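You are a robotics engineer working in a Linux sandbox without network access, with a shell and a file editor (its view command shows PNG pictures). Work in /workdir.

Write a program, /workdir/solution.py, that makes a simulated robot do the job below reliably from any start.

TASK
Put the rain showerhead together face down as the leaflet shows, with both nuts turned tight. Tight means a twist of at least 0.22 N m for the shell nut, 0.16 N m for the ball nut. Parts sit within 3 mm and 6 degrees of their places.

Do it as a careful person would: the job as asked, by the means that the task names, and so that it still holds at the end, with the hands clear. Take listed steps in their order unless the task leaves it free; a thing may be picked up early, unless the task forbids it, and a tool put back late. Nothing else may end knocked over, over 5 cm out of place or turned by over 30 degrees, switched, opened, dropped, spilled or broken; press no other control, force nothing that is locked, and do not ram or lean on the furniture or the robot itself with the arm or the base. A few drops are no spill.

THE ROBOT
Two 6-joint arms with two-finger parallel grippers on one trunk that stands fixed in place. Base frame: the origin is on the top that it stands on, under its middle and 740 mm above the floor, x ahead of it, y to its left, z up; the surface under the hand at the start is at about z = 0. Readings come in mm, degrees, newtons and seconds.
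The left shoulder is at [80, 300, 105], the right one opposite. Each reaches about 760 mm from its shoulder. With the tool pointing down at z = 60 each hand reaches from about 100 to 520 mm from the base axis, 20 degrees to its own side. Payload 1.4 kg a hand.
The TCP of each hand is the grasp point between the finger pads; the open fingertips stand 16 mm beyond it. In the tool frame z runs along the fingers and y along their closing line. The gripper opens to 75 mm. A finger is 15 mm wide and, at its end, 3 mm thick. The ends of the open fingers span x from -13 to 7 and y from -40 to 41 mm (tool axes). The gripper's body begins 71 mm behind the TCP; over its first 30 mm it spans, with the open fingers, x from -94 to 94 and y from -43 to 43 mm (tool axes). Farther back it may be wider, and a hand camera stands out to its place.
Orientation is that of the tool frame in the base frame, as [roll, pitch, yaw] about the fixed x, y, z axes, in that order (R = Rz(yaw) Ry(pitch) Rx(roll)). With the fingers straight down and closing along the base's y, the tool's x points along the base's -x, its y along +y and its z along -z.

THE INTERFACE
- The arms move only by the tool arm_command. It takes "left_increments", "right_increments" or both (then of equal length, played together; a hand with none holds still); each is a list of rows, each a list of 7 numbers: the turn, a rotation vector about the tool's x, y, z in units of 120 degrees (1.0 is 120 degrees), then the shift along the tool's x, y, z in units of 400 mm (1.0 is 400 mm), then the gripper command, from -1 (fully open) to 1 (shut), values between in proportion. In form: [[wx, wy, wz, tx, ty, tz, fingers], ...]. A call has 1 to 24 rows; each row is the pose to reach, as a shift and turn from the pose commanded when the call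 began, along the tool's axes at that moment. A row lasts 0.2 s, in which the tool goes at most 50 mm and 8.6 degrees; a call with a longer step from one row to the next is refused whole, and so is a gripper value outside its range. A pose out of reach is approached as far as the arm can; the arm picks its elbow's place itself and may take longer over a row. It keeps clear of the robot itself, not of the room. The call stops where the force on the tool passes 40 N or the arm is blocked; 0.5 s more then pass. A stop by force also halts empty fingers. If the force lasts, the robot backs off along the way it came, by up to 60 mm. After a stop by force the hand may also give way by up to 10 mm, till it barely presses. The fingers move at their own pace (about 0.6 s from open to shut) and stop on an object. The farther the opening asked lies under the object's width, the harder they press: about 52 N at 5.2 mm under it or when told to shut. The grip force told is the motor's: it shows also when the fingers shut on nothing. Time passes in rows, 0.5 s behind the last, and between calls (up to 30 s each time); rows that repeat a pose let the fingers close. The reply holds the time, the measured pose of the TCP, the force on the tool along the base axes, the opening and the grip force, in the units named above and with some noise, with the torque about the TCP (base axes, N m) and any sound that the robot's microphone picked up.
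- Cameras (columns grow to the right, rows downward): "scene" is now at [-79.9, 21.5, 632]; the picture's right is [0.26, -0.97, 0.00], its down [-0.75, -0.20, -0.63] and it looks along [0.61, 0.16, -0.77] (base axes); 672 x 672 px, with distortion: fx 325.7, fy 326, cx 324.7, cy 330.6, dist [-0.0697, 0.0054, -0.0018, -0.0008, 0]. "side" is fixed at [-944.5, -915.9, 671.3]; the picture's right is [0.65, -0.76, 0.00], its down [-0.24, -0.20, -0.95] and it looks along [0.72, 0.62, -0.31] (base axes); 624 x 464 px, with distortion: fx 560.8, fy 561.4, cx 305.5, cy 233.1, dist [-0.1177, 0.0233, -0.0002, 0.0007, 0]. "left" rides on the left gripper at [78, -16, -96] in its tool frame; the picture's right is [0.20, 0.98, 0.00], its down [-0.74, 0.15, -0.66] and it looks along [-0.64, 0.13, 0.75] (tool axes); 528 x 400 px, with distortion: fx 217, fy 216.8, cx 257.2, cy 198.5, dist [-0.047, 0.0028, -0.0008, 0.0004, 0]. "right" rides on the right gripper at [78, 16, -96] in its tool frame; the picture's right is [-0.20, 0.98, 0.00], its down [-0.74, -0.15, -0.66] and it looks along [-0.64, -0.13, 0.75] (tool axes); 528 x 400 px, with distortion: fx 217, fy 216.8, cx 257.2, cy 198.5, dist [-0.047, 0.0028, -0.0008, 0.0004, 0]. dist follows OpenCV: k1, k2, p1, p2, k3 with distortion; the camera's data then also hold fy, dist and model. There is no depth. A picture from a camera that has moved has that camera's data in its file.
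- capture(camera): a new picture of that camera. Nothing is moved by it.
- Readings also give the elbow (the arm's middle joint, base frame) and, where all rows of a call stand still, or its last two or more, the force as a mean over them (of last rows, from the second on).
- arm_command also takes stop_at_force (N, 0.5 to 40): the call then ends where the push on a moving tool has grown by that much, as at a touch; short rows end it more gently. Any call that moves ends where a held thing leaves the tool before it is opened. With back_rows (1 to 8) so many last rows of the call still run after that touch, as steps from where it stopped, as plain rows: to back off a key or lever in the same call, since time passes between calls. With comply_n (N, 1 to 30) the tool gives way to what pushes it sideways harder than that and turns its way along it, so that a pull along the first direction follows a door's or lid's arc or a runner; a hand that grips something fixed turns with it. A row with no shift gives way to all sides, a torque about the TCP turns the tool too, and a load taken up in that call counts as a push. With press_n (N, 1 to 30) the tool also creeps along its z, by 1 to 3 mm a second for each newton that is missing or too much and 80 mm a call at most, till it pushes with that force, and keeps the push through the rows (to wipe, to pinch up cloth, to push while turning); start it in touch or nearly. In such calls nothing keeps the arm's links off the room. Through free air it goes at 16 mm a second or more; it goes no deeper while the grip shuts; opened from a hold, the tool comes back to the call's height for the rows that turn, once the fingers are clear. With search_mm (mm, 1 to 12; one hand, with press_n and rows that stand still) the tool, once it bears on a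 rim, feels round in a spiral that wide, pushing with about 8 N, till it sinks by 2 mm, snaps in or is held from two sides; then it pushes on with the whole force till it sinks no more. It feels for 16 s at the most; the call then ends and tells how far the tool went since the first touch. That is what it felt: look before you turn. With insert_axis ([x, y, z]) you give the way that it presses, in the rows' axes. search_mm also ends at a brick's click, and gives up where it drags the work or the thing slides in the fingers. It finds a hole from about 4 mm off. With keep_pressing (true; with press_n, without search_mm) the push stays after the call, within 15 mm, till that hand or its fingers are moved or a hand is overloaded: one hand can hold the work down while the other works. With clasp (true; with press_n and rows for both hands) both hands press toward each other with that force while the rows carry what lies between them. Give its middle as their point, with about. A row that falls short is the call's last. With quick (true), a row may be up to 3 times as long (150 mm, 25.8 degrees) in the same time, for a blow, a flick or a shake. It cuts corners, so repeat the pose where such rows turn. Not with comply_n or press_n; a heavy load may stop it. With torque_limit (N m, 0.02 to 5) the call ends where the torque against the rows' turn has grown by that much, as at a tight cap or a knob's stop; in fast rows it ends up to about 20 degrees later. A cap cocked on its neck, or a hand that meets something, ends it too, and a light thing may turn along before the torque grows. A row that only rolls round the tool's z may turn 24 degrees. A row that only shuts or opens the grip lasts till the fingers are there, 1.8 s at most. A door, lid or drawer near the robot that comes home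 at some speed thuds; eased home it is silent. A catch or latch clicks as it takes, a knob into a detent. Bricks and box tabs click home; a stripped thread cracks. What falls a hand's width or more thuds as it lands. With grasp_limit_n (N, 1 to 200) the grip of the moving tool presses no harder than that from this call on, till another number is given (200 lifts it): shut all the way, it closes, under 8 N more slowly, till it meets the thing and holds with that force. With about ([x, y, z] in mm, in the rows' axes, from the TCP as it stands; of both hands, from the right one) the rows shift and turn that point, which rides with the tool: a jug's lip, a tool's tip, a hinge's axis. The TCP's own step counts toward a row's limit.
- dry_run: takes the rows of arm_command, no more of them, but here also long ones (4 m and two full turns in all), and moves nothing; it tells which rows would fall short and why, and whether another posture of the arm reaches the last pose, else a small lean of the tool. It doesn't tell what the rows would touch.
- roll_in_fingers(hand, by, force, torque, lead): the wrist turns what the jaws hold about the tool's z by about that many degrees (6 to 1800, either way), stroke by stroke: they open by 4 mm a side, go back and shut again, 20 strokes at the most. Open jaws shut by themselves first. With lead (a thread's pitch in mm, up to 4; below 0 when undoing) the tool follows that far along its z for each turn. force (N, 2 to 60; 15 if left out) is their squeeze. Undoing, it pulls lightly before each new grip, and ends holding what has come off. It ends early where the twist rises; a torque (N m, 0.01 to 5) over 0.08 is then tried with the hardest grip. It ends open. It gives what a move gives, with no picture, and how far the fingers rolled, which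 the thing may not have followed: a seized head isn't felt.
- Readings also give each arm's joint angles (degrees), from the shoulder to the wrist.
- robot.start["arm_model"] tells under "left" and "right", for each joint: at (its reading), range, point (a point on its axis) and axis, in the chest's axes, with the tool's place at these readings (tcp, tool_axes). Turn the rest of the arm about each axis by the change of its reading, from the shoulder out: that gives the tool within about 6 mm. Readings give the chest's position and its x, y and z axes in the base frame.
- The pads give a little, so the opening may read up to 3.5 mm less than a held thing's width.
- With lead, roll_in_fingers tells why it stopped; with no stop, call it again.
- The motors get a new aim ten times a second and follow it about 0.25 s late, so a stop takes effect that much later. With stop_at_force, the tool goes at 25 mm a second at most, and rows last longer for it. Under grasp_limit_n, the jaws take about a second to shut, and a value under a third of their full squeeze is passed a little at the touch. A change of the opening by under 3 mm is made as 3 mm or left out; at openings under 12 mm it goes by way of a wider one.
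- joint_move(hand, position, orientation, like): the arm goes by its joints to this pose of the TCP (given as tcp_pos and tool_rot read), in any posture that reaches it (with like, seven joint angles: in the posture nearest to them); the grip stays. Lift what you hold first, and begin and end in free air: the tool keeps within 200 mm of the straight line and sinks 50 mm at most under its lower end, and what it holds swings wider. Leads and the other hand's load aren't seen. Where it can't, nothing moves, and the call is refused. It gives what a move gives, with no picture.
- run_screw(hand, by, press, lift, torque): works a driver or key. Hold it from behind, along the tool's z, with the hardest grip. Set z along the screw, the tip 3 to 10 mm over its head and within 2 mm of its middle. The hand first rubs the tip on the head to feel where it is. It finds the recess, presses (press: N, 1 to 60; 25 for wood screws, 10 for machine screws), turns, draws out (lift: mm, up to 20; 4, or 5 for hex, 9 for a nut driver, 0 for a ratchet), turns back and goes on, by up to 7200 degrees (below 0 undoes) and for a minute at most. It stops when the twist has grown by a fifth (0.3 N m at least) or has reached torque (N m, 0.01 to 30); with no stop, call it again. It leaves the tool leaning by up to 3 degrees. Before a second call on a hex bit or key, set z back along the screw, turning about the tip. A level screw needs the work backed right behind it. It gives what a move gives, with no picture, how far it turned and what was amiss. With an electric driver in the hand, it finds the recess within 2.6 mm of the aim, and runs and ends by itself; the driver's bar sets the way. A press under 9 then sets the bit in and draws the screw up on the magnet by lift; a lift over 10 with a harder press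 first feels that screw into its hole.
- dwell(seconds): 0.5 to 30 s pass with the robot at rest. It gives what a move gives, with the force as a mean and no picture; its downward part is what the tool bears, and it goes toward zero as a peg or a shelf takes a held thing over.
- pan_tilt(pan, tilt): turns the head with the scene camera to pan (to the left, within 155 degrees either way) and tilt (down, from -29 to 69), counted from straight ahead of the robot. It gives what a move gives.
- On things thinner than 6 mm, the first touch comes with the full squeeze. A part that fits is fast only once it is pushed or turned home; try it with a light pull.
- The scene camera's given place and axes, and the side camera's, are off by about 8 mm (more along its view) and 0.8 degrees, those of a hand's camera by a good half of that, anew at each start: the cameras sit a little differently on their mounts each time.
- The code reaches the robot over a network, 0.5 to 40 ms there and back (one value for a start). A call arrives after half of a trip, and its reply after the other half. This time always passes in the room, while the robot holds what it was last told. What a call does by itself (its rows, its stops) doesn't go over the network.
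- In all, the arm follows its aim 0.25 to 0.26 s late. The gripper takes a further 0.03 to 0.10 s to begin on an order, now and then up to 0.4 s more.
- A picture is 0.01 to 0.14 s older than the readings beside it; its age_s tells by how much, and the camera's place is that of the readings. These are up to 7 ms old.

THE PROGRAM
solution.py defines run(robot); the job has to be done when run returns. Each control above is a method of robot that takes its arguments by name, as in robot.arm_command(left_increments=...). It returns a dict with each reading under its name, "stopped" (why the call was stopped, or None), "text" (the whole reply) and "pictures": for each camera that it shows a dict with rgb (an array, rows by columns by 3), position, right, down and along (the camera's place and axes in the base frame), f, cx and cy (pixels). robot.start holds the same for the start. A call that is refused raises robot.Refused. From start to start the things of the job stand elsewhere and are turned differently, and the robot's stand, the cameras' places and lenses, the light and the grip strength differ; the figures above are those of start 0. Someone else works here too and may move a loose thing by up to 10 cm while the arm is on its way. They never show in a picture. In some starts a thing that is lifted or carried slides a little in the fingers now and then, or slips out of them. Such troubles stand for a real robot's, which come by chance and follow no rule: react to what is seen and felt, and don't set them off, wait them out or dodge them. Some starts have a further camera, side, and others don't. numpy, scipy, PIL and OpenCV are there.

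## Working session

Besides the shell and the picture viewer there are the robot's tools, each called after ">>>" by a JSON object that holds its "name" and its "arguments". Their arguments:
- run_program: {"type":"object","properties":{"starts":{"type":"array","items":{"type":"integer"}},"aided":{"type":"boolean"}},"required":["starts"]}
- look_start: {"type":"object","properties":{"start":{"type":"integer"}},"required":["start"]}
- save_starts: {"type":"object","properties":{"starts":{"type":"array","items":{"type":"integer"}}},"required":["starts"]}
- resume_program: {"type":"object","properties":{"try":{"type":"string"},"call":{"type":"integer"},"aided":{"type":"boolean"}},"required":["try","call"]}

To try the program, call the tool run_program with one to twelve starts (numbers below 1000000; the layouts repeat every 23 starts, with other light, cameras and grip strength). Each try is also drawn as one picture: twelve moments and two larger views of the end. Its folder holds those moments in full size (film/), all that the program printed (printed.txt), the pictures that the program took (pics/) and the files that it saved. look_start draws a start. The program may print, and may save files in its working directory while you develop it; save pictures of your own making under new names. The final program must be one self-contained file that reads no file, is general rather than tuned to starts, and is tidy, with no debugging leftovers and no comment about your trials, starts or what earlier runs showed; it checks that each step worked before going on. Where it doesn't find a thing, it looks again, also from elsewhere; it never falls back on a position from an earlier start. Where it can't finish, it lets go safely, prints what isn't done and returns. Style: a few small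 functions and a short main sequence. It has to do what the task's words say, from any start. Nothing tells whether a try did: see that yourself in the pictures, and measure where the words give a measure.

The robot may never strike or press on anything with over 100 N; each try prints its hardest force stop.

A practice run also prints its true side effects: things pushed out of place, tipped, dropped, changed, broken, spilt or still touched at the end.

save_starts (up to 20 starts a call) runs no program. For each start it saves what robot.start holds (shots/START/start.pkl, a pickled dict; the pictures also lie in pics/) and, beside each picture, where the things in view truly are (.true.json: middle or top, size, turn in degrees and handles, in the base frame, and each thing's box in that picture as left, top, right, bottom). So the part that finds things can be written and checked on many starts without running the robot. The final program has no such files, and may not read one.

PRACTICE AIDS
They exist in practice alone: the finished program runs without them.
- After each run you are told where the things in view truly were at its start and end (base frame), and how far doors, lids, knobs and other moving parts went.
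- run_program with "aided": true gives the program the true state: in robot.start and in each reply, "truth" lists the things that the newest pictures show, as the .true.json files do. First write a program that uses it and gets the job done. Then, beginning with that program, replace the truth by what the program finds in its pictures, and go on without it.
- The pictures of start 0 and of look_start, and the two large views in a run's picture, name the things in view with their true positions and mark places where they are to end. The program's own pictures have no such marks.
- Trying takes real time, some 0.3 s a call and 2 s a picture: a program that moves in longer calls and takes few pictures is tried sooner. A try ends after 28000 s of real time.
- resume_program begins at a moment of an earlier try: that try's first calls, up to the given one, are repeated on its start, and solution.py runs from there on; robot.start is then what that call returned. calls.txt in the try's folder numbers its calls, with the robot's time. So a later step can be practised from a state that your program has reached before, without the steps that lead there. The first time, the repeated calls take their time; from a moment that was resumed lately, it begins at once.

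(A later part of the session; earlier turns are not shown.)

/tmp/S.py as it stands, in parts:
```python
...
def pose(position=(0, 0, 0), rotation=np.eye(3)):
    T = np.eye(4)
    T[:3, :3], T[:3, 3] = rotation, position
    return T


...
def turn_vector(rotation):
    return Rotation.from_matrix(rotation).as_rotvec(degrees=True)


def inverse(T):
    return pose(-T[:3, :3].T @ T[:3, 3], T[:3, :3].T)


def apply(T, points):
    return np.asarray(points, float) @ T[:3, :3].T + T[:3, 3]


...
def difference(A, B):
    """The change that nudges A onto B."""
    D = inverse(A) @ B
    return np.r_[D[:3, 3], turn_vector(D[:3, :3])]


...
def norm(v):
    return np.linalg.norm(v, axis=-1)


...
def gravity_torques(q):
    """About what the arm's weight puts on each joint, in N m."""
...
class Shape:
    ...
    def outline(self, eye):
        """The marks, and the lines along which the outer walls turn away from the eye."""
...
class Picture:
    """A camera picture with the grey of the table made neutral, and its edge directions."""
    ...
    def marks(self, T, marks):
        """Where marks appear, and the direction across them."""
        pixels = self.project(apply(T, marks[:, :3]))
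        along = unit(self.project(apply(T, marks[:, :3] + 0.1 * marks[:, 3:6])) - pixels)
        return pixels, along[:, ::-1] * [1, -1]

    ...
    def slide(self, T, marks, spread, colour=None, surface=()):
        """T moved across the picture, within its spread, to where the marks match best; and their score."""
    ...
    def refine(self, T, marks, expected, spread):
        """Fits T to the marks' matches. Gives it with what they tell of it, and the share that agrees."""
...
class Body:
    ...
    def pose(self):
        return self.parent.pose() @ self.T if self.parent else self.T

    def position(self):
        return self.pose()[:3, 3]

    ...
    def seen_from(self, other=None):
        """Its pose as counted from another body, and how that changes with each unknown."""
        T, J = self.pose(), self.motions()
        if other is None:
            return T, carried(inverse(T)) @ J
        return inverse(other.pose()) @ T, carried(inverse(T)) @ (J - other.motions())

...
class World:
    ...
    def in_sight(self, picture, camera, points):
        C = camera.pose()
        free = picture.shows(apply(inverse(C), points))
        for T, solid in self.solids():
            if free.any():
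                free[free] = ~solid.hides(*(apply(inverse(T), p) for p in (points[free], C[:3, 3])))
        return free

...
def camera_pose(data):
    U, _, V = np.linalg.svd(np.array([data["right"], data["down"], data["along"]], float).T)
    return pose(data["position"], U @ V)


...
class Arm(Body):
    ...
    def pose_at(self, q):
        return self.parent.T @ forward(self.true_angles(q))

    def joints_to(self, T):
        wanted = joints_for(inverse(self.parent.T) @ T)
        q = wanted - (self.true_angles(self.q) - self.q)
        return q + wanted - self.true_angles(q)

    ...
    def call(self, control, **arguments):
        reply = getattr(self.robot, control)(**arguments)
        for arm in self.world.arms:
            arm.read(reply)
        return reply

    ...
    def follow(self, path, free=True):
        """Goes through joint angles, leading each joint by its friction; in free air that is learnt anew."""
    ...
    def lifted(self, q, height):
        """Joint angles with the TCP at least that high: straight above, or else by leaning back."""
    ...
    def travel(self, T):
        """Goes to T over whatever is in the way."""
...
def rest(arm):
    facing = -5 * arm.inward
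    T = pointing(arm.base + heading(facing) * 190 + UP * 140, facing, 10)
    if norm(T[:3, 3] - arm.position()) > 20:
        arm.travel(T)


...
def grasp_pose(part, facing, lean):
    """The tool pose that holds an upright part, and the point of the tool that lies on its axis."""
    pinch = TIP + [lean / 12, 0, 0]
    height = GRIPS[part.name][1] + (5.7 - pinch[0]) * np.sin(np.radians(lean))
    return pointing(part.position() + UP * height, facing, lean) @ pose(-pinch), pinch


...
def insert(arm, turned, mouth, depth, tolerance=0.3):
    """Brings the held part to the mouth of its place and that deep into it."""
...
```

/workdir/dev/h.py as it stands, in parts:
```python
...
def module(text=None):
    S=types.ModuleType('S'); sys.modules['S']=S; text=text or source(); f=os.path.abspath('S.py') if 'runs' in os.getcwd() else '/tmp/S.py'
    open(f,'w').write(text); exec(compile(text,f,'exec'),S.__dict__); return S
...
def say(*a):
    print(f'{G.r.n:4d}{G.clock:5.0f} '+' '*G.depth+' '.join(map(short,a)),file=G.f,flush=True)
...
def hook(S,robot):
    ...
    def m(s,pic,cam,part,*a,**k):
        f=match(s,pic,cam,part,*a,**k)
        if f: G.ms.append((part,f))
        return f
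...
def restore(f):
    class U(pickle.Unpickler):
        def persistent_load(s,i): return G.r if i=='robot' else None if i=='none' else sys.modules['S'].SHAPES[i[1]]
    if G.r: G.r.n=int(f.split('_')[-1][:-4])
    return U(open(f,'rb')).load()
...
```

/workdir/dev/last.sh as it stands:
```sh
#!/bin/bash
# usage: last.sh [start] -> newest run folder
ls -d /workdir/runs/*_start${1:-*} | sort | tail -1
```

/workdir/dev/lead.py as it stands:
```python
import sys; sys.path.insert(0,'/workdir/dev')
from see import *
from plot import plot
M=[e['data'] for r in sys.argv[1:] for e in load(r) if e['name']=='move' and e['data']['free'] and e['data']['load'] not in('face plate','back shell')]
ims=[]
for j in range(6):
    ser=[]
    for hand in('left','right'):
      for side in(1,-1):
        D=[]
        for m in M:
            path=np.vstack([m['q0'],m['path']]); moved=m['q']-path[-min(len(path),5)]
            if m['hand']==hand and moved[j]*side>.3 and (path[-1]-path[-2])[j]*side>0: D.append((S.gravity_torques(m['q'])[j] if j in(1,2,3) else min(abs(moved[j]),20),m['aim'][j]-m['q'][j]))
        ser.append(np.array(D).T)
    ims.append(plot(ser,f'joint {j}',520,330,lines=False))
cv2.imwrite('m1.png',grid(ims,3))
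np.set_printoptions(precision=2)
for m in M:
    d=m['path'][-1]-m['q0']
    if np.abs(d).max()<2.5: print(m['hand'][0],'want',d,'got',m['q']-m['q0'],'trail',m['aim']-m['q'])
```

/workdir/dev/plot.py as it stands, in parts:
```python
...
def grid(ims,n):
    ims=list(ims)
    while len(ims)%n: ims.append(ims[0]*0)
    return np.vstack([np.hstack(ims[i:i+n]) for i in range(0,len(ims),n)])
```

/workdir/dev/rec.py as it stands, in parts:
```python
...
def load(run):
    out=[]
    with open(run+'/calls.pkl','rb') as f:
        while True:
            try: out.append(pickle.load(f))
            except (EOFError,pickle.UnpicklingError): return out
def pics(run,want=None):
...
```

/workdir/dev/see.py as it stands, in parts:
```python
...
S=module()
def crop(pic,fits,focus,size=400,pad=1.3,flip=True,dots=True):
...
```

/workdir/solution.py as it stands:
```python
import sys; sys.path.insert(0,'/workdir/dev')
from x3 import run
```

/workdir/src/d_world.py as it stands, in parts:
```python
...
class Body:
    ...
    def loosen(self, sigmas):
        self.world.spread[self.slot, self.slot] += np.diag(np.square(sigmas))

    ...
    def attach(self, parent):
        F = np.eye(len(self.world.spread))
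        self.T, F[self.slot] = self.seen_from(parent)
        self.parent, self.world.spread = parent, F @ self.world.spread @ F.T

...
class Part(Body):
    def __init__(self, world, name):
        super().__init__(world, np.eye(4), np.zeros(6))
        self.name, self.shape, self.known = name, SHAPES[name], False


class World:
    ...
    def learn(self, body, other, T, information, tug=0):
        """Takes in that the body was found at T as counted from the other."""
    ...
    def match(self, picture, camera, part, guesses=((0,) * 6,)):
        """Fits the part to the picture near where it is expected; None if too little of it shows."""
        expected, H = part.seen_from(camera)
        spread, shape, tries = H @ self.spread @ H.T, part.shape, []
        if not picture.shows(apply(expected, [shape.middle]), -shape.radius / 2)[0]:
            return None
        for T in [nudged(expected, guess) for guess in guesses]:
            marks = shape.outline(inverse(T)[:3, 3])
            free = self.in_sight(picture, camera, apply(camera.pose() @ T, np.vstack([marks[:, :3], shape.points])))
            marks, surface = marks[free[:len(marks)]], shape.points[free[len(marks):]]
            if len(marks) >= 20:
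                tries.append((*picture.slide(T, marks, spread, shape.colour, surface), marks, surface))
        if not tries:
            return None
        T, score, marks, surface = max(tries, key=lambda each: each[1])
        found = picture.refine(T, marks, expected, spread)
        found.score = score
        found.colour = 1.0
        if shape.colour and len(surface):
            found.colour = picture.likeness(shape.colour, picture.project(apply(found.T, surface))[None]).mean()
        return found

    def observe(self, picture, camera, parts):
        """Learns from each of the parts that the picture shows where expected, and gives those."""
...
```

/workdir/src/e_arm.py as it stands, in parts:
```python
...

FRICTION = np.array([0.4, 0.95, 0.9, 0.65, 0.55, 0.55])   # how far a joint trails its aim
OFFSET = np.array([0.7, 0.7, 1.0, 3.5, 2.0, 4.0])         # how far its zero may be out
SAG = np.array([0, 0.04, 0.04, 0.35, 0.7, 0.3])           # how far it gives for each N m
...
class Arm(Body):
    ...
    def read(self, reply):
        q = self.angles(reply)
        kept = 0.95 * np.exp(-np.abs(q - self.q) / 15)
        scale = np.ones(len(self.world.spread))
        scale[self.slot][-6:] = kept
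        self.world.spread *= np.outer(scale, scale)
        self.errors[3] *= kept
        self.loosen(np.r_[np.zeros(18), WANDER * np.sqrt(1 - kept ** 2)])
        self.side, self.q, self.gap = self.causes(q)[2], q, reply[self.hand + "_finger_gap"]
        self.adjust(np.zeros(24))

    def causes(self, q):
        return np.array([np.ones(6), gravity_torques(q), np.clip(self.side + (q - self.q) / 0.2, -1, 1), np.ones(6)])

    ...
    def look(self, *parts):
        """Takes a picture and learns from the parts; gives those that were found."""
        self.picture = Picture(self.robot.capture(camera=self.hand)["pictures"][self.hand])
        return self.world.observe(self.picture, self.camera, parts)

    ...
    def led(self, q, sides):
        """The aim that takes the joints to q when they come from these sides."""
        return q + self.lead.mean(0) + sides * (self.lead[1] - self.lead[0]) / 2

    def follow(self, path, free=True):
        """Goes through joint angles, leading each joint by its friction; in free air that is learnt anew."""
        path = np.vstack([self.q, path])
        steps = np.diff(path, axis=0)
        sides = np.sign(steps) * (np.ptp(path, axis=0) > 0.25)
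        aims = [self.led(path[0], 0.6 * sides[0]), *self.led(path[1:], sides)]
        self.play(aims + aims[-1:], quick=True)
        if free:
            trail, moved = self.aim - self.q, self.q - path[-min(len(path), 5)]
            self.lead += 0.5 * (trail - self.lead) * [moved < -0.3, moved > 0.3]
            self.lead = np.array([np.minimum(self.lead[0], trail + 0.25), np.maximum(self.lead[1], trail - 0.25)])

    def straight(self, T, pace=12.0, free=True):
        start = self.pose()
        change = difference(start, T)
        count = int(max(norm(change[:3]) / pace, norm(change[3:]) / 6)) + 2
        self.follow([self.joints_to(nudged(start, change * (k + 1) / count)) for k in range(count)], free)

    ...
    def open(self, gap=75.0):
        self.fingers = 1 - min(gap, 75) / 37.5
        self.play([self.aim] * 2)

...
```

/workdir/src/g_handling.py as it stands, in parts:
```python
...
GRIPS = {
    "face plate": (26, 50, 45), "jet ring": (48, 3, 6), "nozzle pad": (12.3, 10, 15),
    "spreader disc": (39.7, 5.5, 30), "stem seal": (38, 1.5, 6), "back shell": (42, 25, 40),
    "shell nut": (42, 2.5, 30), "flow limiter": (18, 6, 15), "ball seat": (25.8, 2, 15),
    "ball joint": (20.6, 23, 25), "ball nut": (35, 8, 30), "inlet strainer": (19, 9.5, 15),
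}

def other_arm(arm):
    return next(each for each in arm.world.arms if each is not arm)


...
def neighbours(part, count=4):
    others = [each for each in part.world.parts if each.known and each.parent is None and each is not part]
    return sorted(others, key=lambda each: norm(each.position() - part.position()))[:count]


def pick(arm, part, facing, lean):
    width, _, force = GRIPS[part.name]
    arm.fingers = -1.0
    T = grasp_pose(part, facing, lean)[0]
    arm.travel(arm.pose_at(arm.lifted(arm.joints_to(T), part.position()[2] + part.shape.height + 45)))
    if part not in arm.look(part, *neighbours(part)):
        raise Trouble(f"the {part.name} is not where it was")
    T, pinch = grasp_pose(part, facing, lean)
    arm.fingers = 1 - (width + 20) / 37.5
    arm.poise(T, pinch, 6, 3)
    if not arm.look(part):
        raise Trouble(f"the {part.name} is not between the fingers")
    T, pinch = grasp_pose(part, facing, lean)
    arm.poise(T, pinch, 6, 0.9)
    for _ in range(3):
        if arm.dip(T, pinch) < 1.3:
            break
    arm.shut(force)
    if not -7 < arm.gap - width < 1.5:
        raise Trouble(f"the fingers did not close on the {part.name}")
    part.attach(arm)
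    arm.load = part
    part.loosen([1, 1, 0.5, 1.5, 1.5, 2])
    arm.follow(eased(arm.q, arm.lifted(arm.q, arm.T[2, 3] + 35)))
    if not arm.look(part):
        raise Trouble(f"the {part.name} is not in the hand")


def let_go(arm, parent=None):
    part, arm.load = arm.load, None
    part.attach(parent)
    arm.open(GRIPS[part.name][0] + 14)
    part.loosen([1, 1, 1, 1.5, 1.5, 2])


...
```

View /workdir/m1.png

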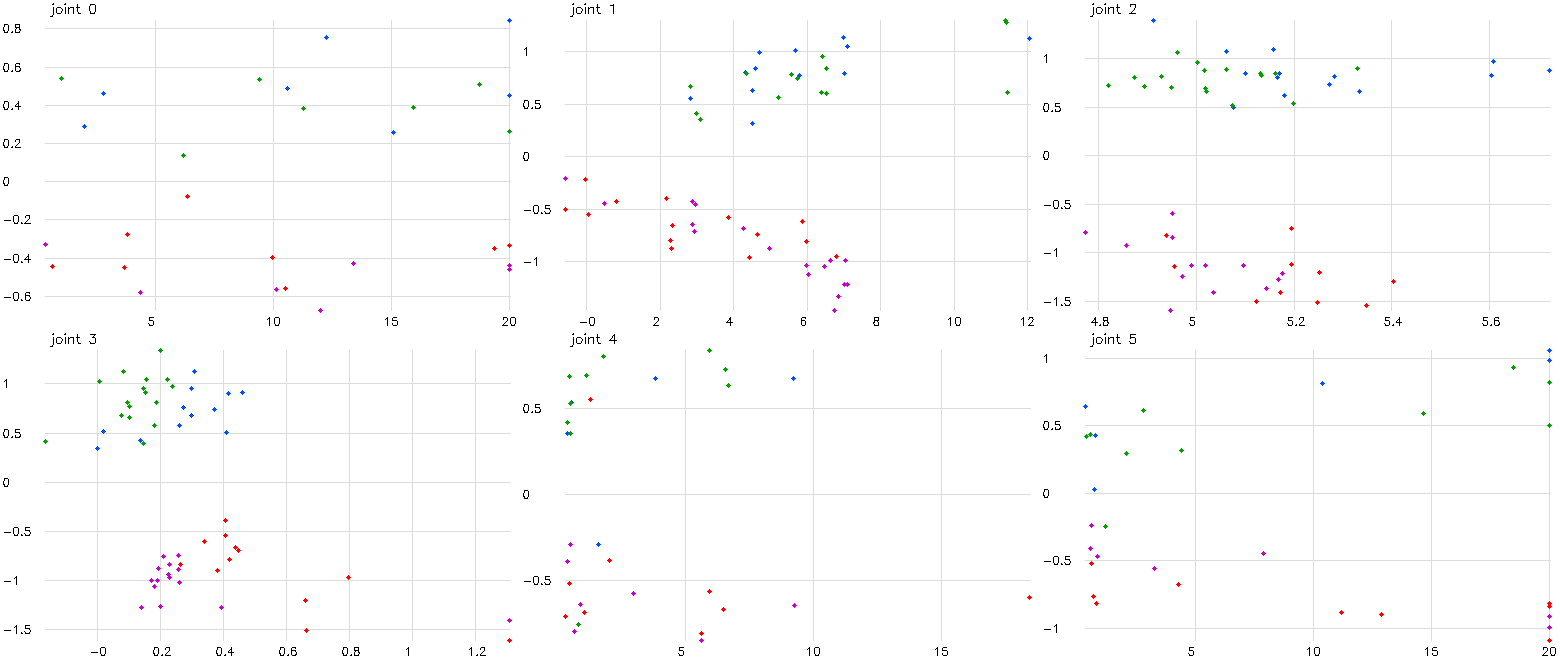

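```bash
cd /workdir
python - <<'E'
s=open('src/e_arm.py').read()
s=s.replace("FRICTION = np.array([0.4, 0.95, 0.9, 0.65, 0.55, 0.55])   # how far a joint trails its aim\n","FRICTION = np.array([0.4, 0.38, 0.55, 0.75, 0.6, 0.6])    # how far a joint trails its aim\nBINDING = np.array([0, 0.08, 0.08, 0.5, 0.5, 0.5])        # and how much farther for each N m\n")
s=s.replace("        return q + self.lead.mean(0) + sides * (self.lead[1] - self.lead[0]) / 2\n","        return q + self.lead.mean(0) + sides * (np.ptp(self.lead, axis=0) / 2 + BINDING * np.abs(gravity_torques(q)))\n")
s=s.replace("*self.led(path[1:], sides)]","*map(self.led, path[1:], sides)]")
old=s[s.index("            trail, moved ="):s.index("    def straight(")]
s=s.replace(old,'''            trail = self.aim - self.q - np.outer([-1, 1], BINDING * np.abs(gravity_torques(self.q)))
            moved = self.q - path[-min(len(path), 5)]
            self.lead += 0.3 * (trail - self.lead) * [moved < -0.3, moved > 0.3]
            self.lead = np.array([np.minimum(self.lead[0], trail[0] + 0.2), np.maximum(self.lead[1], trail[1] - 0.2)])

''')
open('src/e_arm.py','w').write(s)
s=open('src/d_world.py').read()
s=s.replace("""        self.name, self.shape, self.known = name, SHAPES[name], False
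""","""        self.name, self.shape, self.known, self.squash = name, SHAPES[name], False, 0.0

    def squashed(self, marks):
        \"\"\"The marks as the fingers, which close along y, press them out of shape.\"\"\"
        across = np.outer(self.T[1, :3], self.T[1, :3])
        M = across * (1 - self.squash) + (np.eye(3) - across) / np.sqrt(1 - self.squash)
        return np.c_[(marks[:, :3] - self.shape.middle) @ M + self.shape.middle, marks[:, 3:]]
""")
s=s.replace("marks, surface = marks[free[:len(marks)]], shape","marks, surface = part.squashed(marks[free[:len(marks)]]), shape")
open('src/d_world.py','w').write(s)
s=open('src/g_handling.py').read()
s=s.replace('(12.3, 10, 15)','(12.5, 10.5, 6)').replace('(25.8, 2, 15)','(25.8, 2, 6)')
s=s.replace("""

def other_arm""","""
SOFTNESS = {"jet ring": 0.003, "nozzle pad": 0.0075, "stem seal": 0.003, "ball seat": 0.003}


def other_arm""",1)
s=s.replace("""    part.loosen([1, 1, 0.5, 1.5, 1.5, 2])
""","""    part.loosen([1, 1, 0.5, 1.5, 1.5, 2])
    part.squash = SOFTNESS.get(part.name, 0) * arm.squeeze
    is_centred(arm, part)
""")
s=s.replace("    part.attach(parent)\n","    part.attach(parent)\n    part.squash = 0.0\n")
s=s.replace("def let_go(",'''def is_centred(arm, part):
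    """Takes in that the fingers have brought the part's axis midway between them."""
    contact, across = UP * (GRIPS[part.name][1] + 3), part.T[1, :3]
    slope = np.r_[across, np.radians(np.cross(contact, across))] / 0.4
    arm.world.learn(part, arm, part.T, np.outer(slope, slope), -slope * apply(part.T, contact)[1] / 0.4)


def let_go(''')
s=s.replace("    if part not in arm.look(part, *neighbours(part)):","    arm.look(*neighbours(part))\n    part.loosen([3, 3, 0.5, 0, 0, 2])\n    if not arm.world.observe(arm.picture, arm.camera, [part]):")
open('src/g_handling.py','w').write(s)
s=open('src/e_arm.py').read()
s=s.replace("""        self.side, self.q, self.gap = self.causes(q)[2], q, reply[self.hand + "_finger_gap"]
""","""        self.side, self.q = self.causes(q)[2], q
        self.gap, self.squeeze = reply[self.hand + "_finger_gap"], reply[self.hand + "_gripper_force"]
""")
open('src/e_arm.py','w').write(s)
E
```

```text
(no output)
```

>>> {"name": "run_program", "arguments": {"starts": [13], "aided": true}}

```text
start 13: the program crashed; ended at 238 s after 169 calls; force stops 0; side effects: none; picture: runs/015_start13/film.png
truly, at the start (base frame, mm): face plate middle [418.0, 245.0, 38.0], turned -14.0 degrees; nozzle pad middle [269.0, 127.0, 10.0], turned 145.0 degrees; nozzle pad middle [332.0, -129.0, 10.0], turned 88.0 degrees; nozzle pad middle [211.0, -151.0, 10.0], turned -127.0 degrees; nozzle pad middle [562.0, 162.0, 10.0], turned 153.0 degrees; nozzle pad middle [393.0, -59.0, 10.0], turned -95.0 degrees; nozzle pad middle [522.0, -162.0, 10.0], turned 8.0 degrees; jet ring middle [492.0, -71.0, 4.0], turned 59.0 degrees; spreader disc middle [204.0, 500.0, 7.0], turned 125.0 degrees; stem seal middle [201.0, 232.0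, 4.0], turned 120.0 degrees; back shell middle [553.0, 727.0, 17.0], turned 141.0 degrees; flow limiter middle [373.0, -234.0, 6.0], turned -136.0 degrees; ball seat middle [120.0, 149.0, 5.0], turned -25.0 degrees; ball joint middle [408.0, 361.0, 20.0], turned 119.0 degrees; inlet strainer middle [548.0, 304.0, 8.0], turned -42.0 degrees; shell nut middle [227.0, 347.0, 5.0], turned 40.0 degrees
truly, at the end (base frame, mm): face plate middle [228.0, -1.0, 38.0], turned -67.0 degrees; nozzle pad middle [208.0, 45.0, 13.0], turned 114.0 degrees; nozzle pad middle [178.0, 4.0, 13.0], turned 174.0 degrees; nozzle pad middle [197.0, -40.0, 13.0], turned -126.0 degrees; nozzle pad middle [562.0, 162.0, 10.0], turned 153.0 degrees; nozzle pad middle [393.0, -59.0, 10.0], turned -95.0 degrees; nozzle pad middle [522.0, -162.0, 10.0], turned 8.0 degrees; jet ring middle [228.0, -1.0, 7.0], turned 87.0 degrees; spreader disc middle [204.0, 500.0, 7.0], turned 125.0 degrees; stem seal middle [201.0, 232.0, 4.0], turned 120.0 degrees; back shell middle [553.0, 727.0, 17.0], turned 141.0 degrees; flow limiter middle [373.0, -234.0, 6.0], turned -136.0 degrees; ball seat middle [120.0, 149.0, 5.0], turned -25.0 degrees; inlet strainer middle [548.0, 304.0, 8.0], turned -42.0 degrees; shell nut middle [227.0, 347.0, 5.0], turned 40.0 degrees; ball nut middle [548.0, 569.0, 16.0], turned 2.0 degrees
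Traceback (most recent call last):
  File "/workdir/dev/x3.py", line 27, in run
    for p in P('nozzle pad'): free.remove(fit(w,p,(48,0,13),10,(48,0,3),free))
                                          ~~~^^^^^^^^^^^^^^^^^^^^^^^^^^^^^^^^
  File "/workdir/dev/x3.py", line 7, in fit
    S.pick(arm,part,facing,lean); say(cmp(part),'held',part.T[:3,3])
    ~~~~~~^^^^^^^^^^^^^^^^^^^^^^
  File "/workdir/dev/h.py", line 30, in w
    try: r=fn(*a,**k)
           ~~^^^^^^^^
  File "/workdir/runs/015_start13/S.py", line 922, in pick
    raise Trouble(f"the {part.name} is not between the fingers")
S.Trouble: the nozzle pad is not between the fingers
```

```bash
cd /workdir && tail -n +44 $(dev/last.sh)/trace.txt | grep -v -e travel -e choose | cut -c1-200
```

```text
  47   64 >pick R jet_ring 27.98 15
  49   68  look R nopad:0.83/2
  49   68  look R jering:0.70/0
  50   70  poise R [489.3 -72.4  20.1] [ 1.2  0.  16. ] 6 3 = None [1] [ 7.6 -0.   0.3]
  51   70  look R jering:0.69/2
  52   72  poise R [489.3 -72.5  20.1] [ 1.2  0.  16. ] 6 0.90 = None [1] [6.4 0.4 0.7]
  53   73  dip R [489.3 -72.5  20.1] [ 1.2  0.  16. ] = 2.56 [1] [2.6 0.  0.8] [2.  0.3 2.5] 
  54   75  dip R [489.3 -72.5  20.1] [ 1.2  0.  16. ] = -0.80 [1] [-0.8  0.2  0.8] [-3.8 -2.1  0.9] 
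  55   77  shut R 6 = None [1] 45.10 5.10
  57   78  look R jering:0.80/6
  57   78 jet ring: est [492.9 -69.8  29.3] tilt 0.2 true [491 -70  30] y59 t0 held [ 1.1 -0.1 21.1]
  60   86 look R faplat:0.75/0 jering:0.75/1
  60   86 >insert R 150 [ 0.  0. 76.] 8
  61   87  poise R [226.5  -3.7  97.1] [ 0.8 -0.2 21.6] 4 3 = None [1] [ 2.4 -0.3 -1. ]
  62   87  look R faplat:0.75/0 jering:0.76/1
  63   87  look L faplat:0.59/4 jering:0.62/13
  67   94  poise R [226.7  -3.3  96.5] [ 1.3 -0.1 20.9] 4 0.30 = None [4] [ 3.2 -0.2  0.2]
  68   96  dip R [226.7  -3.3  96.5] [ 1.3 -0.1 20.9] 10 = -8.73 [1] [-8.8  0.4 -0.4] [-2.7 -3.3 -0.4] jet ring: est [229.4  -0.7  71.4] tilt 1.7 true [229   0  73] y85 t8
  68   96 face plate: est [229.3  -0.   38. ] tilt 0.0 true [229   0  38] y-67 t0
  69   98 jet ring: est [227.9  -1.2  14. ] tilt 0.1 true [228  -1  16] y86 t8
  70   98 look L faplat:0.54/4 jering:0.59/13
  71  100 dip R [226.7  -3.5  23.6] [ 1.3 -0.1 21. ] 6 = 1.08 [1] [1.1 0.6 0.4] [-2.8 -6.4  3.4] jet ring: est [229.3   0.8   8.2] tilt 0.8 true [228  -1  12] y86 t7
  72  100 look L faplat:0.54/1 #jering:0.38/8
  73  101 jet ring: est [229.3   0.7   8.3] tilt 0.8 true [228  -1   7] y87 t0
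  75  103 look R faplat:0.61/5 jering:0.57/1
  76  103 look L faplat:0.58/1 jering:0.56/18
  76  103 DONE jet ring: est [229.9   0.6   6.3] tilt 2.2 true [228  -1   7] y87 t0 [-0.4  1.3  2.2] face plate: est [229.   -0.4  38. ] tilt 0.0 true [228  -1  38] y-67 t0
  77  105 CHECKPOINT 77 jet ring
  78  108 >pick L nozzle_pad -39.78 15
  80  110  look L faplat:0.77/3 nopad:0.90/5
  80  110  look L nopad:0.89/0
  81  112  poise L [267.5 127.9  27.8] [ 1.2  0.  16. ] 6 3 = None [1] [ 4.3  1.1 -1.3]
  82  112  look L nopad:0.81/1
  83  114  poise L [267.5 127.9  27.8] [ 1.2  0.  16. ] 6 0.90 = None [1] [ 4.5 -0.5 -0.1]
  84  116  dip L [267.5 127.9  27.8] [ 1.2  0.  16. ] = 0.30 [1] [ 0.4 -0.9 -0.2] [-2.   1.3  0.7] 
  85  118  shut L 6 = None [1] 12.20 5.90
  87  120  look L nopad:0.82/7
  87  120 nozzle pad: est [273.4 122.8  43.2] tilt 1.0 true [270 125  44] y145 t1 held [ 0.9  0.3 28. ]
  90  126 look L faplat:0.82/4 nopad:0.90/3
  90  126 >insert L 180 [48.  0. 13.] 10
  92  129  poise L [206.2  48.9  41. ] [ 0.5  0.3 28.7] 4 3 = None [2] [ 3.7 -0.9  0.3]
  93  129  look L faplat:0.82/1 nopad:0.96/2
  94  129  look R faplat:0.46/3 #nopad:0.31/39 jering:0.62/16
  98  136  poise L [206.2  49.2  41.2] [ 0.3  0.3 29. ] 4 0.30 = None [4] [ 4.  -0.1  0.1]
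  99  138  dip L [206.2  49.2  41.2] [ 0.3  0.3 29. ] 12 = -8.49 [1] [-9.3  4.2 -0.3] [-1.3  4.1  2.8] nozzle pad: est [209.6  41.7  14.3] tilt 1.4 true [208  44  16] y115 t6
  99  138 face plate: est [228.2  -1.   38. ] tilt 0.0 true [228  -1  38] y-67 t0
 100  139 dip L [206.2  49.2  31.2] [ 0.3  0.3 29. ] 6 = 1.32 [1] [ 1.3  0.8 -0.2] [-3.6  8.4  4.5] nozzle pad: est [209.7  41.6  14.1] tilt 1.4 true [208  44  16] y115 t5
 101  139 look R faplat:0.50/1 nopad:0.67/4
 102  140 nozzle pad: est [209.3  42.1  14.8] tilt 1.8 true [208  45  12] y114 t0
 104  142 look L faplat:0.80/1 nopad:0.79/4
 105  142 look R faplat:0.52/1 nopad:0.69/4
 105  142 DONE nozzle pad: est [208.4  43.6  12.9] tilt 0.6 true [208  45  13] y114 t0 [-48.8  -0.5   3.2] face plate: est [228.2  -1.   38. ] tilt 0.0 true [228  -1  38] y-67 t0
 106  144 CHECKPOINT 106 nozzle pad
 107  147 >pick R nozzle_pad -12.97 15
 109  152  look R nopad:0.83/2
 109  152  look R nopad:0.87/1
 110  154  poise R [ 329.5 -128.9   27. ] [ 1.2  0.  16. ] 6 3 = None [1] [4.6 0.1 1.1]
 111  154  look R nopad:0.84/1
 112  156  poise R [ 329.7 -129.    26.8] [ 1.2  0.  16. ] 6 0.90 = None [1] [ 5.1 -0.   0.4]
 113  157  dip R [ 329.7 -129.    26.8] [ 1.2  0.  16. ] = 1.90 [1] [2.  0.2 0.7] [-2.  -1.7  1.8] 
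 114  159  dip R [ 329.7 -129.    26.8] [ 1.2  0.  16. ] = -1.13 [1] [-1.2  0.2  1. ] [-3.3 -1.6  0.2] 
 115  162  shut R 6 = None [1] 11.80 7.90
 117  163  look R nopad:0.73/4
 117  163 nozzle pad: est [ 334.9 -129.    44.8] tilt 0.7 true [ 333 -128   45] y88 t1 held [ 1.7 -0.6 27.4]
 120  172 look R faplat:0.70/1 nopad:0.67/4
 120  172 >insert R 240 [48.  0. 13.] 10
 121  173  poise R [178.5  -1.   40.4] [ 1.6 -0.7 27.9] 4 3 = None [1] [ 4.8 -0.5 -0.9]
 122  173  look R faplat:0.67/1 nopad:0.69/1 jering:0.51/6
 123  173  look L faplat:0.46/3 nopad:0.73/7 nopad:0.72/4/c0.6 jering:0.63/11
 125  177  poise R [178.7  -0.4  39.7] [ 1.8 -0.7 27.1] 4 0.30 = None [2] [ 5.7 -0.  -0.3]
 126  179  dip R [178.7  -0.4  39.7] [ 1.8 -0.7 27.1] 12 = -8.01 [1] [-8.6  2.5 -0.6] [-1.9 -5.6  2.1] nozzle pad: est [181.1   4.3  14.7] tilt 0.7 true [178   3  16] y173 t7
 126  179 face plate: est [228.1  -1.   38. ] tilt 0.0 true [228  -1  38] y-67 t0
 127  180 dip R [178.7  -0.4  29.7] [ 1.8 -0.7 27.1] 6 = 1.65 [1] [ 1.7  0.2 -1. ] [-3.1 -5.5  4.1] nozzle pad: est [181.5   4.9  14.4] tilt 0.9 true [178   3  16] y174 t7
 128  180 look L faplat:0.43/1 nopad:0.75/3
 129  181 nozzle pad: est [180.8   4.7  14.2] tilt 1.1 true [178   4  12] y174 t0
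 131  183 look R faplat:0.66/2 nopad:0.82/12
 132  183 look L faplat:0.47/3 nopad:0.64/8
 132  183 DONE nozzle pad: est [179.2   4.7  12.7] tilt 2.0 true [178   4  13] y174 t0 [-24.9 -42.5   3. ] face plate: est [228.1  -1.   38. ] tilt 0.0 true [228  -1  38] y-67 t0
 133  185 CHECKPOINT 133 nozzle pad
 134  190 >pick R nozzle_pad 44.59 15
 136  192  look R faplat:0.78/1 fllimi:0.87/1 nopad:0.79/0
 136  192  look R nopad:0.87/0
 137  194  poise R [ 210.3 -152.1   27.4] [ 1.2  0.  16. ] 6 3 = None [1] [ 5.7 -0.1  0.6]
 138  194  look R nopad:0.79/0
 138  194  poise R [ 210.4 -152.    27.4] [ 1.2  0.  16. ] 6 0.90 = None [0] [ 5.7 -0.2  0.6]
 139  195  dip R [ 210.4 -152.    27.4] [ 1.2  0.  16. ] = -0.23 [1] [-0.3  0.3  0.8] [-1.9 -2.4  0.1] 
 140  198  shut R 6 = None [1] 10.90 19.40
 142  200  look R nopad:0.74/8
 142  200 nozzle pad: est [ 213.1 -148.2   43.5] tilt 1.5 true [ 210 -151   44] y-127 t1 held [ 1.9 -0.2 28.2]
 145  206 look R faplat:0.73/1 nopad:0.80/3
 145  206 >insert R 300 [48.  0. 13.] 10
 146  208  poise R [195.1 -44.1  41.1] [ 1.5 -0.3 28.7] 4 3 = None [1] [ 4.4 -0.9 -0.7]
 147  208  look R faplat:0.73/1 nopad:0.80/1 nopad:0.71/0 nopad:0.84/1 jering:0.67/9
 148  208  look L #faplat:0.39/3 nopad:0.80/0 nopad:0.90/5 nopad:0.76/2 jering:0.74/2
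 155  220  poise R [195.1 -43.8  40.8] [ 1.8 -0.2 28.4] 4 0.30 = None [7] [ 3.8 -0.  -0.3]
 156  222  dip R [195.1 -43.8  40.8] [ 1.8 -0.2 28.4] 12 = -7.84 [1] [-8.9  6.5 -0.8] [-2.3 -3.3  3.1] nozzle pad: est [202.2 -36.9  14.9] tilt 0.7 true [198 -39  17] y-124 t10
 156  222 face plate: est [228.1  -1.1  38. ] tilt 0.0 true [228  -1  38] y-67 t0
 157  223 dip R [195.1 -43.8  30.8] [ 1.8 -0.2 28.4] 6 = 1.85 [1] [ 1.6  3.2 -0.9] [-2.9 -4.   5.9] nozzle pad: est [202.2 -36.7  14.6] tilt 0.7 true [198 -39  16] y-124 t9
 158  223 look L #faplat:0.37/2
 159  224 nozzle pad: est [202.2 -36.7  14.6] tilt 0.7 true [197 -40  12] y-126 t0
 161  226 look R faplat:0.70/2 nopad:0.63/7
 162  226 look L faplat:0.44/6 nopad:0.73/15
 162  226 DONE nozzle pad: est [199.  -39.   12.4] tilt 1.1 true [197 -40  13] y-126 t0 [ 23.2 -41.8   2.7] face plate: est [228.2  -1.   38. ] tilt 0.1 true [228  -1  38] y-67 t0
 163  228 CHECKPOINT 163 nozzle pad
 164  231 >pick L nozzle_pad -0.39 15
 166  235  look L instra:0.93/10
 166  235  look L nopad:0.93/11
 168  238  poise L [563.1 164.2  26.3] [ 1.2  0.  16. ] 6 3 = None [2] [6.  0.6 0.6]
 169  238  look L #nopad:0.55/44
 169  238 !pick Trouble('the nozzle pad is not between the fingers')
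```

```bash
cd /workdir && python dev/see.py 13 166:pad 169:pad 169:all 94 && python - <<'E'
import sys; sys.path.insert(0,'/workdir/dev')
from see import *
np.set_printoptions(precision=2)
for e in load('/workdir/runs/015_start13'):
    if e['n']>=165 and e['name']=='move': m=e['data']; print(e['n'],m['path'][-1],m['q'],m['aim']-m['q'])
    if e['n']>=165 and e['name']=='arm_command': print(e['data']['reply']['left_wrist_force'],e['data']['reply']['left_tcp_pos'])
    if e['n']>=165 and e['name']=='seen': print([(f[0],f[2][:3,3]) for f in e['data']])
for n in (30,77,106,133,163):
    w=restore(f'/workdir/runs/015_start13/ck_{n}.pkl'); a=w.arms[0]; print(n,a.errors[0],a.errors[1],S.difference(S.pose(a.base),a.parent.T),a.camera.T[:3,3])
E
```

```text
[-11.9, 3.7, -3.4] [563.2, 156.9, 63.2]
165 [-17.06  56.97  33.76  70.45  -6.92 -10.04] [-17.01  56.93  34.11  70.29  -6.04  -9.39] [ 0.41  1.57 -1.66  0.98 -0.73 -0.92]
[('inlet strainer', array([150.55, -25.27, 166.59]))]
[('nozzle pad', array([ 11.11, -38.34, 166.9 ]))]
[13.2, -4.9, 1.1] [569.9, 162.5, 38.4]
167 [-16.5   54.83  42.67  62.4   -6.92  -9.41] [-16.43  55.13  43.4   61.76  -6.87 -10.01] [ 0.36 -1.67  0.05 -0.36 -0.58  0.6 ]
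[4.3, -1.8, 0.0] [570.2, 162.2, 44.2]
168 [-16.49  55.01  42.66  62.5   -6.9   -9.25] [-16.5   55.11  42.15  62.76  -6.82  -9.22] [ 0.04 -0.07 -0.96  0.62 -0.09  0.68]
[('nozzle pad', array([  3.17, -30.64, 147.47]))]
30 [ 0.2   0.49  0.29  3.11  2.64 -6.26] [0.   0.04 0.04 0.35 0.75 0.3 ] [15.02 11.    0.2   0.17 -0.63  0.  ] [ 81.98 -20.35 -96.12]
77 [ 0.11  0.27 -0.32  3.89  2.65 -6.37] [0.   0.06 0.03 0.32 0.7  0.3 ] [15.68 11.43 -2.9   0.16 -0.56  0.  ] [ 82.05 -20.36 -96.11]
106 [ 0.13  0.28 -0.05  3.55  2.74 -6.3 ] [0.   0.06 0.05 0.36 0.66 0.3 ] [15.69 11.57 -1.35  0.22 -0.59  0.  ] [ 82.02 -20.37 -96.13]
133 [ 0.12  0.13 -0.02  3.59  2.78 -6.28] [0.   0.08 0.05 0.32 0.53 0.3 ] [16.14 11.4  -1.71  0.18 -0.63  0.  ] [ 82.02 -20.5  -96.15]
163 [ 0.14  0.08 -0.02  3.64  2.81 -6.24] [0.   0.08 0.05 0.32 0.4  0.3 ] [16.39 11.15 -1.92  0.17 -0.64  0.  ] [ 82.01 -20.53 -96.12]
```

View /workdir/m1.png

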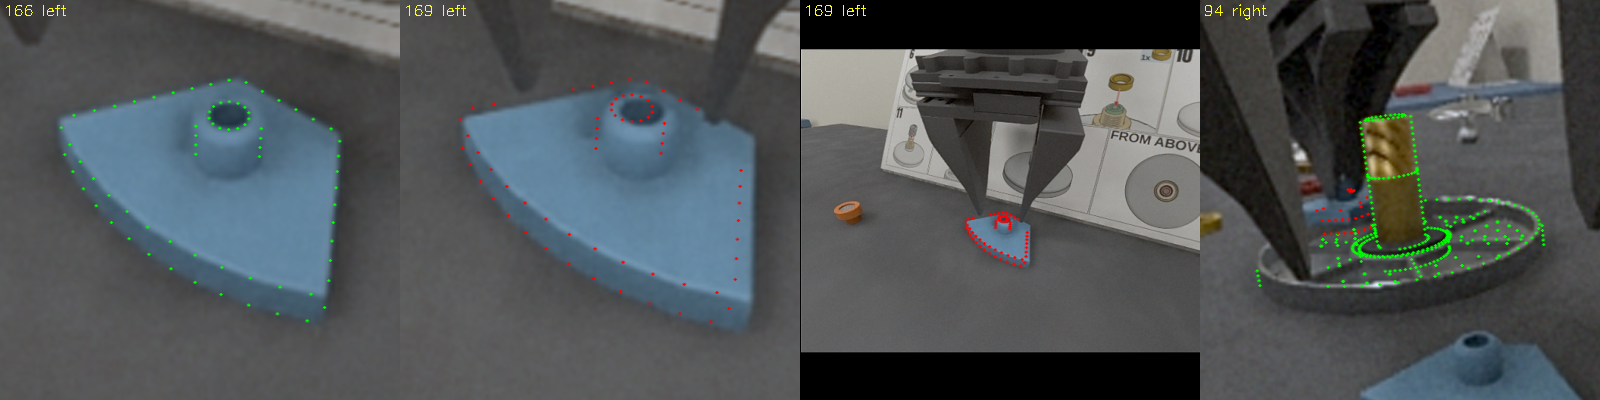

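```bash
cd /workdir && python - <<'E'
import sys; sys.path.insert(0,'/workdir/dev')
from see import *
np.set_printoptions(precision=2)
run='/workdir/runs/015_start13'
def TT(r,h): return S.pose(r[h+'_tcp_pos'],S.Rotation.from_euler('xyz',r[h+'_tool_rot'],degrees=True).as_matrix())
L=load(run); st=L[0]['data']; M={h:S.inverse(TT(st,h))@S.camera_pose(st['pictures'][h]) for h in S.BASES}
for p in pics(run,lambda *a:False):
    d=S.difference(TT(p['read'],p['cam']),S.camera_pose(p['pic'])@S.inverse(M[p['cam']]))
    if S.norm(d[:3])>.5 or p['n']>160: print(p['n'],p['cam'],d,p['pic']['age_s'])
c=[e for e in L if e['name']=='capture'][-1]['data']['reply']; print({k:v for k,v in c.items() if k!='truth'})
for e in L:
    if e['n']>=164 and isinstance(e['data'],dict) and 'reply' in e['data']:
        print(e['n'],[(t['centre'],t['yaw'],t['tilt']) for t in e['data']['reply'].get('truth',[]) if t['name']=='nozzle pad' and t['centre'][0]>540])
E
```

```text
4 left [-0.42 -0.28  0.4  -0.03 -0.11  0.05] 0.025
12 right [-0.49  0.29 -0.09  0.02 -0.04 -0.02] 0.044
29 right [-0.14  0.37  0.36 -0.04 -0.08 -0.02] 0.052
46 left [ 0.27 -0.36  0.33 -0.06  0.1  -0.04] 0.038
87 left [ 0.6  -0.22  0.19 -0.02  0.04 -0.02] 0.035
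123 left [ 0.18 -0.28  0.45 -0.11  0.04 -0.02] 0.037
128 left [ 0.17 -0.18  0.46 -0.12  0.03 -0.02] 0.054
132 left [ 0.15 -0.18  0.45 -0.12  0.03 -0.01] 0.048
161 right [ 0.26  0.16  0.01  0.03  0.03 -0.01] 0.038
162 left [ 0.14 -0.1   0.32 -0.09 -0.03  0.03] 0.032
166 left [ 0.18 -0.21  0.39 -0.07  0.04 -0.02] 0.025
169 left [ 0.39 -0.11  0.03 -0.1  -0.04 -0.03] 0.047
{'stopped': None, 'text': 'taken', 'taken': '', 'pictures': {'left': {'position': array([460.2, 154.7, 105. ]), 'right': array([-0.1 ,  1.  , -0.02]), 'down': array([0.46, 0.06, 0.88]), 'along': array([ 0.88,  0.08, -0.47]), 'f': 217.0, 'cx': 257.2, 'cy': 198.5, 'fy': 216.8, 'dist': array([-0.05,  0.  , -0.  ,  0.  ,  0.  ]), 'model': 'radial', 'age_s': 0.047}}}
164 [([562.0, 162.0, 10.0], 153.0, 0)]
165 [([562.0, 162.0, 10.0], 153.0, 0)]
166 [([562.0, 162.0, 10.0], 153.0, 0)]
167 [([562.0, 162.0, 10.0], 153.0, 0)]
168 [([562.0, 162.0, 10.0], 153.0, 0)]
169 [([562.0, 162.0, 10.0], 153.0, 0)]
```

```bash
cd /workdir && python - <<'E'
import sys; sys.path.insert(0,'/workdir/dev')
from see import *
np.set_printoptions(precision=2)
run='/workdir/runs/015_start13'
L=load(run); F={}
for e in L:
    if e['name']=='seen': F.setdefault(e['n'],[]).extend(e['data'])
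ims=[]
for p in pics(run,lambda n,*a:n in(80,82,166,169)):
    if 'rgb' not in p['pic']: continue
    pic=S.Picture(p['pic']); f=F[p['n']][-1]; sp=np.diag([100,100,100,9,9,9.]); m=f[3].astype(float)
    R=[]
    for k in (.92,.96,1,1.04):
        T=f[2].copy(); T[:3,3]*=k
        T,_=pic.slide(T,m,sp); r=pic.refine(T,m,T,sp); R.append(pic.refine(r.T,m,r.T,sp))
    r=max(R,key=lambda r:r.agreement); C=S.camera_pose(p['pic'])
    print(p['n'],r.agreement,f[2][:3,3],r.T[:3,3],'in read base',(C@r.T)[:3,3],(C@r.T)[:3,2], p['read']['left_tcp_pos'])
    ff=[('',1,r.T,m)]; ims.append(crop(pic,ff,ff))
cv2.imwrite('m1.png',grid(ims,4))
E
```

```text
80 0.8867416792032982 [  8.84 -49.83 162.86] [  8.82 -49.79 162.85] in read base [287.52 114.14   8.3 ] [-0.1   0.    0.99] [273.0, 111.0, 67.8]
82 0.8254658371193091 [  6.84 -25.84 145.59] [  6.87 -25.77 145.83] in read base [284.67 114.93   7.52] [-0.11  0.    0.99] [274.2, 111.2, 37.9]
166 0.9234813788236282 [ 11.11 -38.34 166.9 ] [ 11.16 -38.54 167.7 ] in read base [580.96 170.5   10.49] [-0.09 -0.05  0.99] [563.2, 156.9, 63.2]
169 0.8640159030373369 [  3.17 -30.64 147.47] [  1.23 -31.27 145.19] in read base [573.43 165.29   9.47] [-0.09 -0.05  0.99] [570.2, 162.2, 44.2]
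```

View /workdir/m1.png

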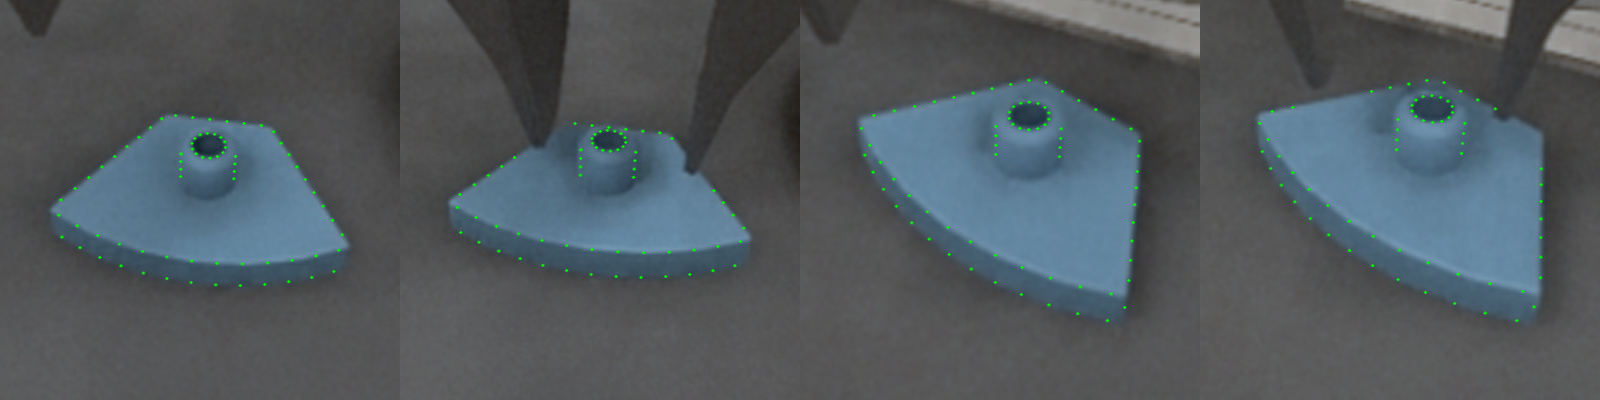

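```bash
cd /workdir && cat > dev/x4.py <<'E'
from h import *
S=module(); globals().update({k:v for k,v in vars(S).items() if k[0]!='_' and k!='run'})
np.set_printoptions(precision=2)
def run(robot):
    r=hook(S,robot); w=restore('/workdir/runs/015_start13/ck_163.pkl'); arm=w.arms[0]
    part=min([p for p in w.parts if p.name=='nozzle pad'],key=lambda p:norm(p.position()-[562,162,0]))
    S.rest(w.arms[1]); arm.fingers=-1.
    T=grasp_pose(part,-.39,15)[0]
    arm.travel(arm.pose_at(arm.lifted(arm.joints_to(T),64.5)))
    def m(tag):
        arm.look(); E=part.seen_from(arm.camera)[0]; sp=np.diag([100,100,100,9,9,9.]); R=[]
        mk=part.shape.outline(inverse(E)[:3,3]); mk=mk[w.in_sight(arm.picture,arm.camera,apply(part.pose(),mk[:,:3]))]
        for k in (.92,.96,1,1.04,1.08):
            T=E.copy(); T[:3,3]*=k
            T,_=arm.picture.slide(T,mk,sp); f=arm.picture.refine(T,mk,T,sp); R.append(arm.picture.refine(f.T,mk,f.T,sp))
        f=max(R,key=lambda f:f.agreement); X=arm.camera.pose()@f.T
        say(tag,f.agreement,X[:3,3],turn_vector(X[:3,:3]@part.pose()[:3,:3].T),arm.q)
    m('arrived'); arm.call('dwell',seconds=1); m('dwelt')
    for j in range(5):
        for d in (1,1,-1,-1):
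            arm.follow([arm.q+np.eye(6)[j]*d*k*(-1 if j in(1,2) else 1) for k in(.4,.8)]); m(f'j{j}{d:+d}')
E
echo "import sys; sys.path.insert(0,'/workdir/dev')
from x4 import run" > solution.py
```

```text
(no output)
```

>>> {"name": "resume_program", "arguments": {"try": "015_start13", "call": 163, "aided": true}}

```text
start 13: the program ran to its end; ended at 266 s after 45 calls; force stops 0; side effects: none; picture: runs/016_start13/film.png
truly, at the start (base frame, mm): face plate middle [418.0, 245.0, 38.0], turned -14.0 degrees; nozzle pad middle [269.0, 127.0, 10.0], turned 145.0 degrees; nozzle pad middle [332.0, -129.0, 10.0], turned 88.0 degrees; nozzle pad middle [211.0, -151.0, 10.0], turned -127.0 degrees; nozzle pad middle [562.0, 162.0, 10.0], turned 153.0 degrees; nozzle pad middle [393.0, -59.0, 10.0], turned -95.0 degrees; nozzle pad middle [522.0, -162.0, 10.0], turned 8.0 degrees; jet ring middle [492.0, -71.0, 4.0], turned 59.0 degrees; spreader disc middle [204.0, 500.0, 7.0], turned 125.0 degrees; stem seal middle [201.0, 232.0, 4.0], turned 120.0 degrees; back shell middle [553.0, 727.0, 17.0], turned 141.0 degrees; flow limiter middle [373.0, -234.0, 6.0], turned -136.0 degrees; ball seat middle [120.0, 149.0, 5.0], turned -25.0 degrees; ball joint middle [408.0, 361.0, 20.0], turned 119.0 degrees; inlet strainer middle [548.0, 304.0, 8.0], turned -42.0 degrees; shell nut middle [227.0, 347.0, 5.0], turned 40.0 degrees
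truly, at the end (base frame, mm): face plate middle [228.0, -1.0, 38.0], turned -67.0 degrees; nozzle pad middle [208.0, 45.0, 13.0], turned 114.0 degrees; nozzle pad middle [178.0, 4.0, 13.0], turned 174.0 degrees; nozzle pad middle [197.0, -40.0, 13.0], turned -126.0 degrees; nozzle pad middle [562.0, 162.0, 10.0], turned 153.0 degrees; nozzle pad middle [393.0, -59.0, 10.0], turned -95.0 degrees; nozzle pad middle [522.0, -162.0, 10.0], turned 8.0 degrees; jet ring middle [228.0, -1.0, 7.0], turned 87.0 degrees; spreader disc middle [204.0, 500.0, 7.0], turned 125.0 degrees; stem seal middle [201.0, 232.0, 4.0], turned 120.0 degrees; back shell middle [553.0, 727.0, 17.0], turned 141.0 degrees; flow limiter middle [373.0, -234.0, 6.0], turned -136.0 degrees; ball seat middle [120.0, 149.0, 5.0], turned -25.0 degrees; inlet strainer middle [548.0, 304.0, 8.0], turned -42.0 degrees; shell nut middle [227.0, 347.0, 5.0], turned 40.0 degrees; ball nut middle [548.0, 569.0, 16.0], turned 2.0 degrees
```

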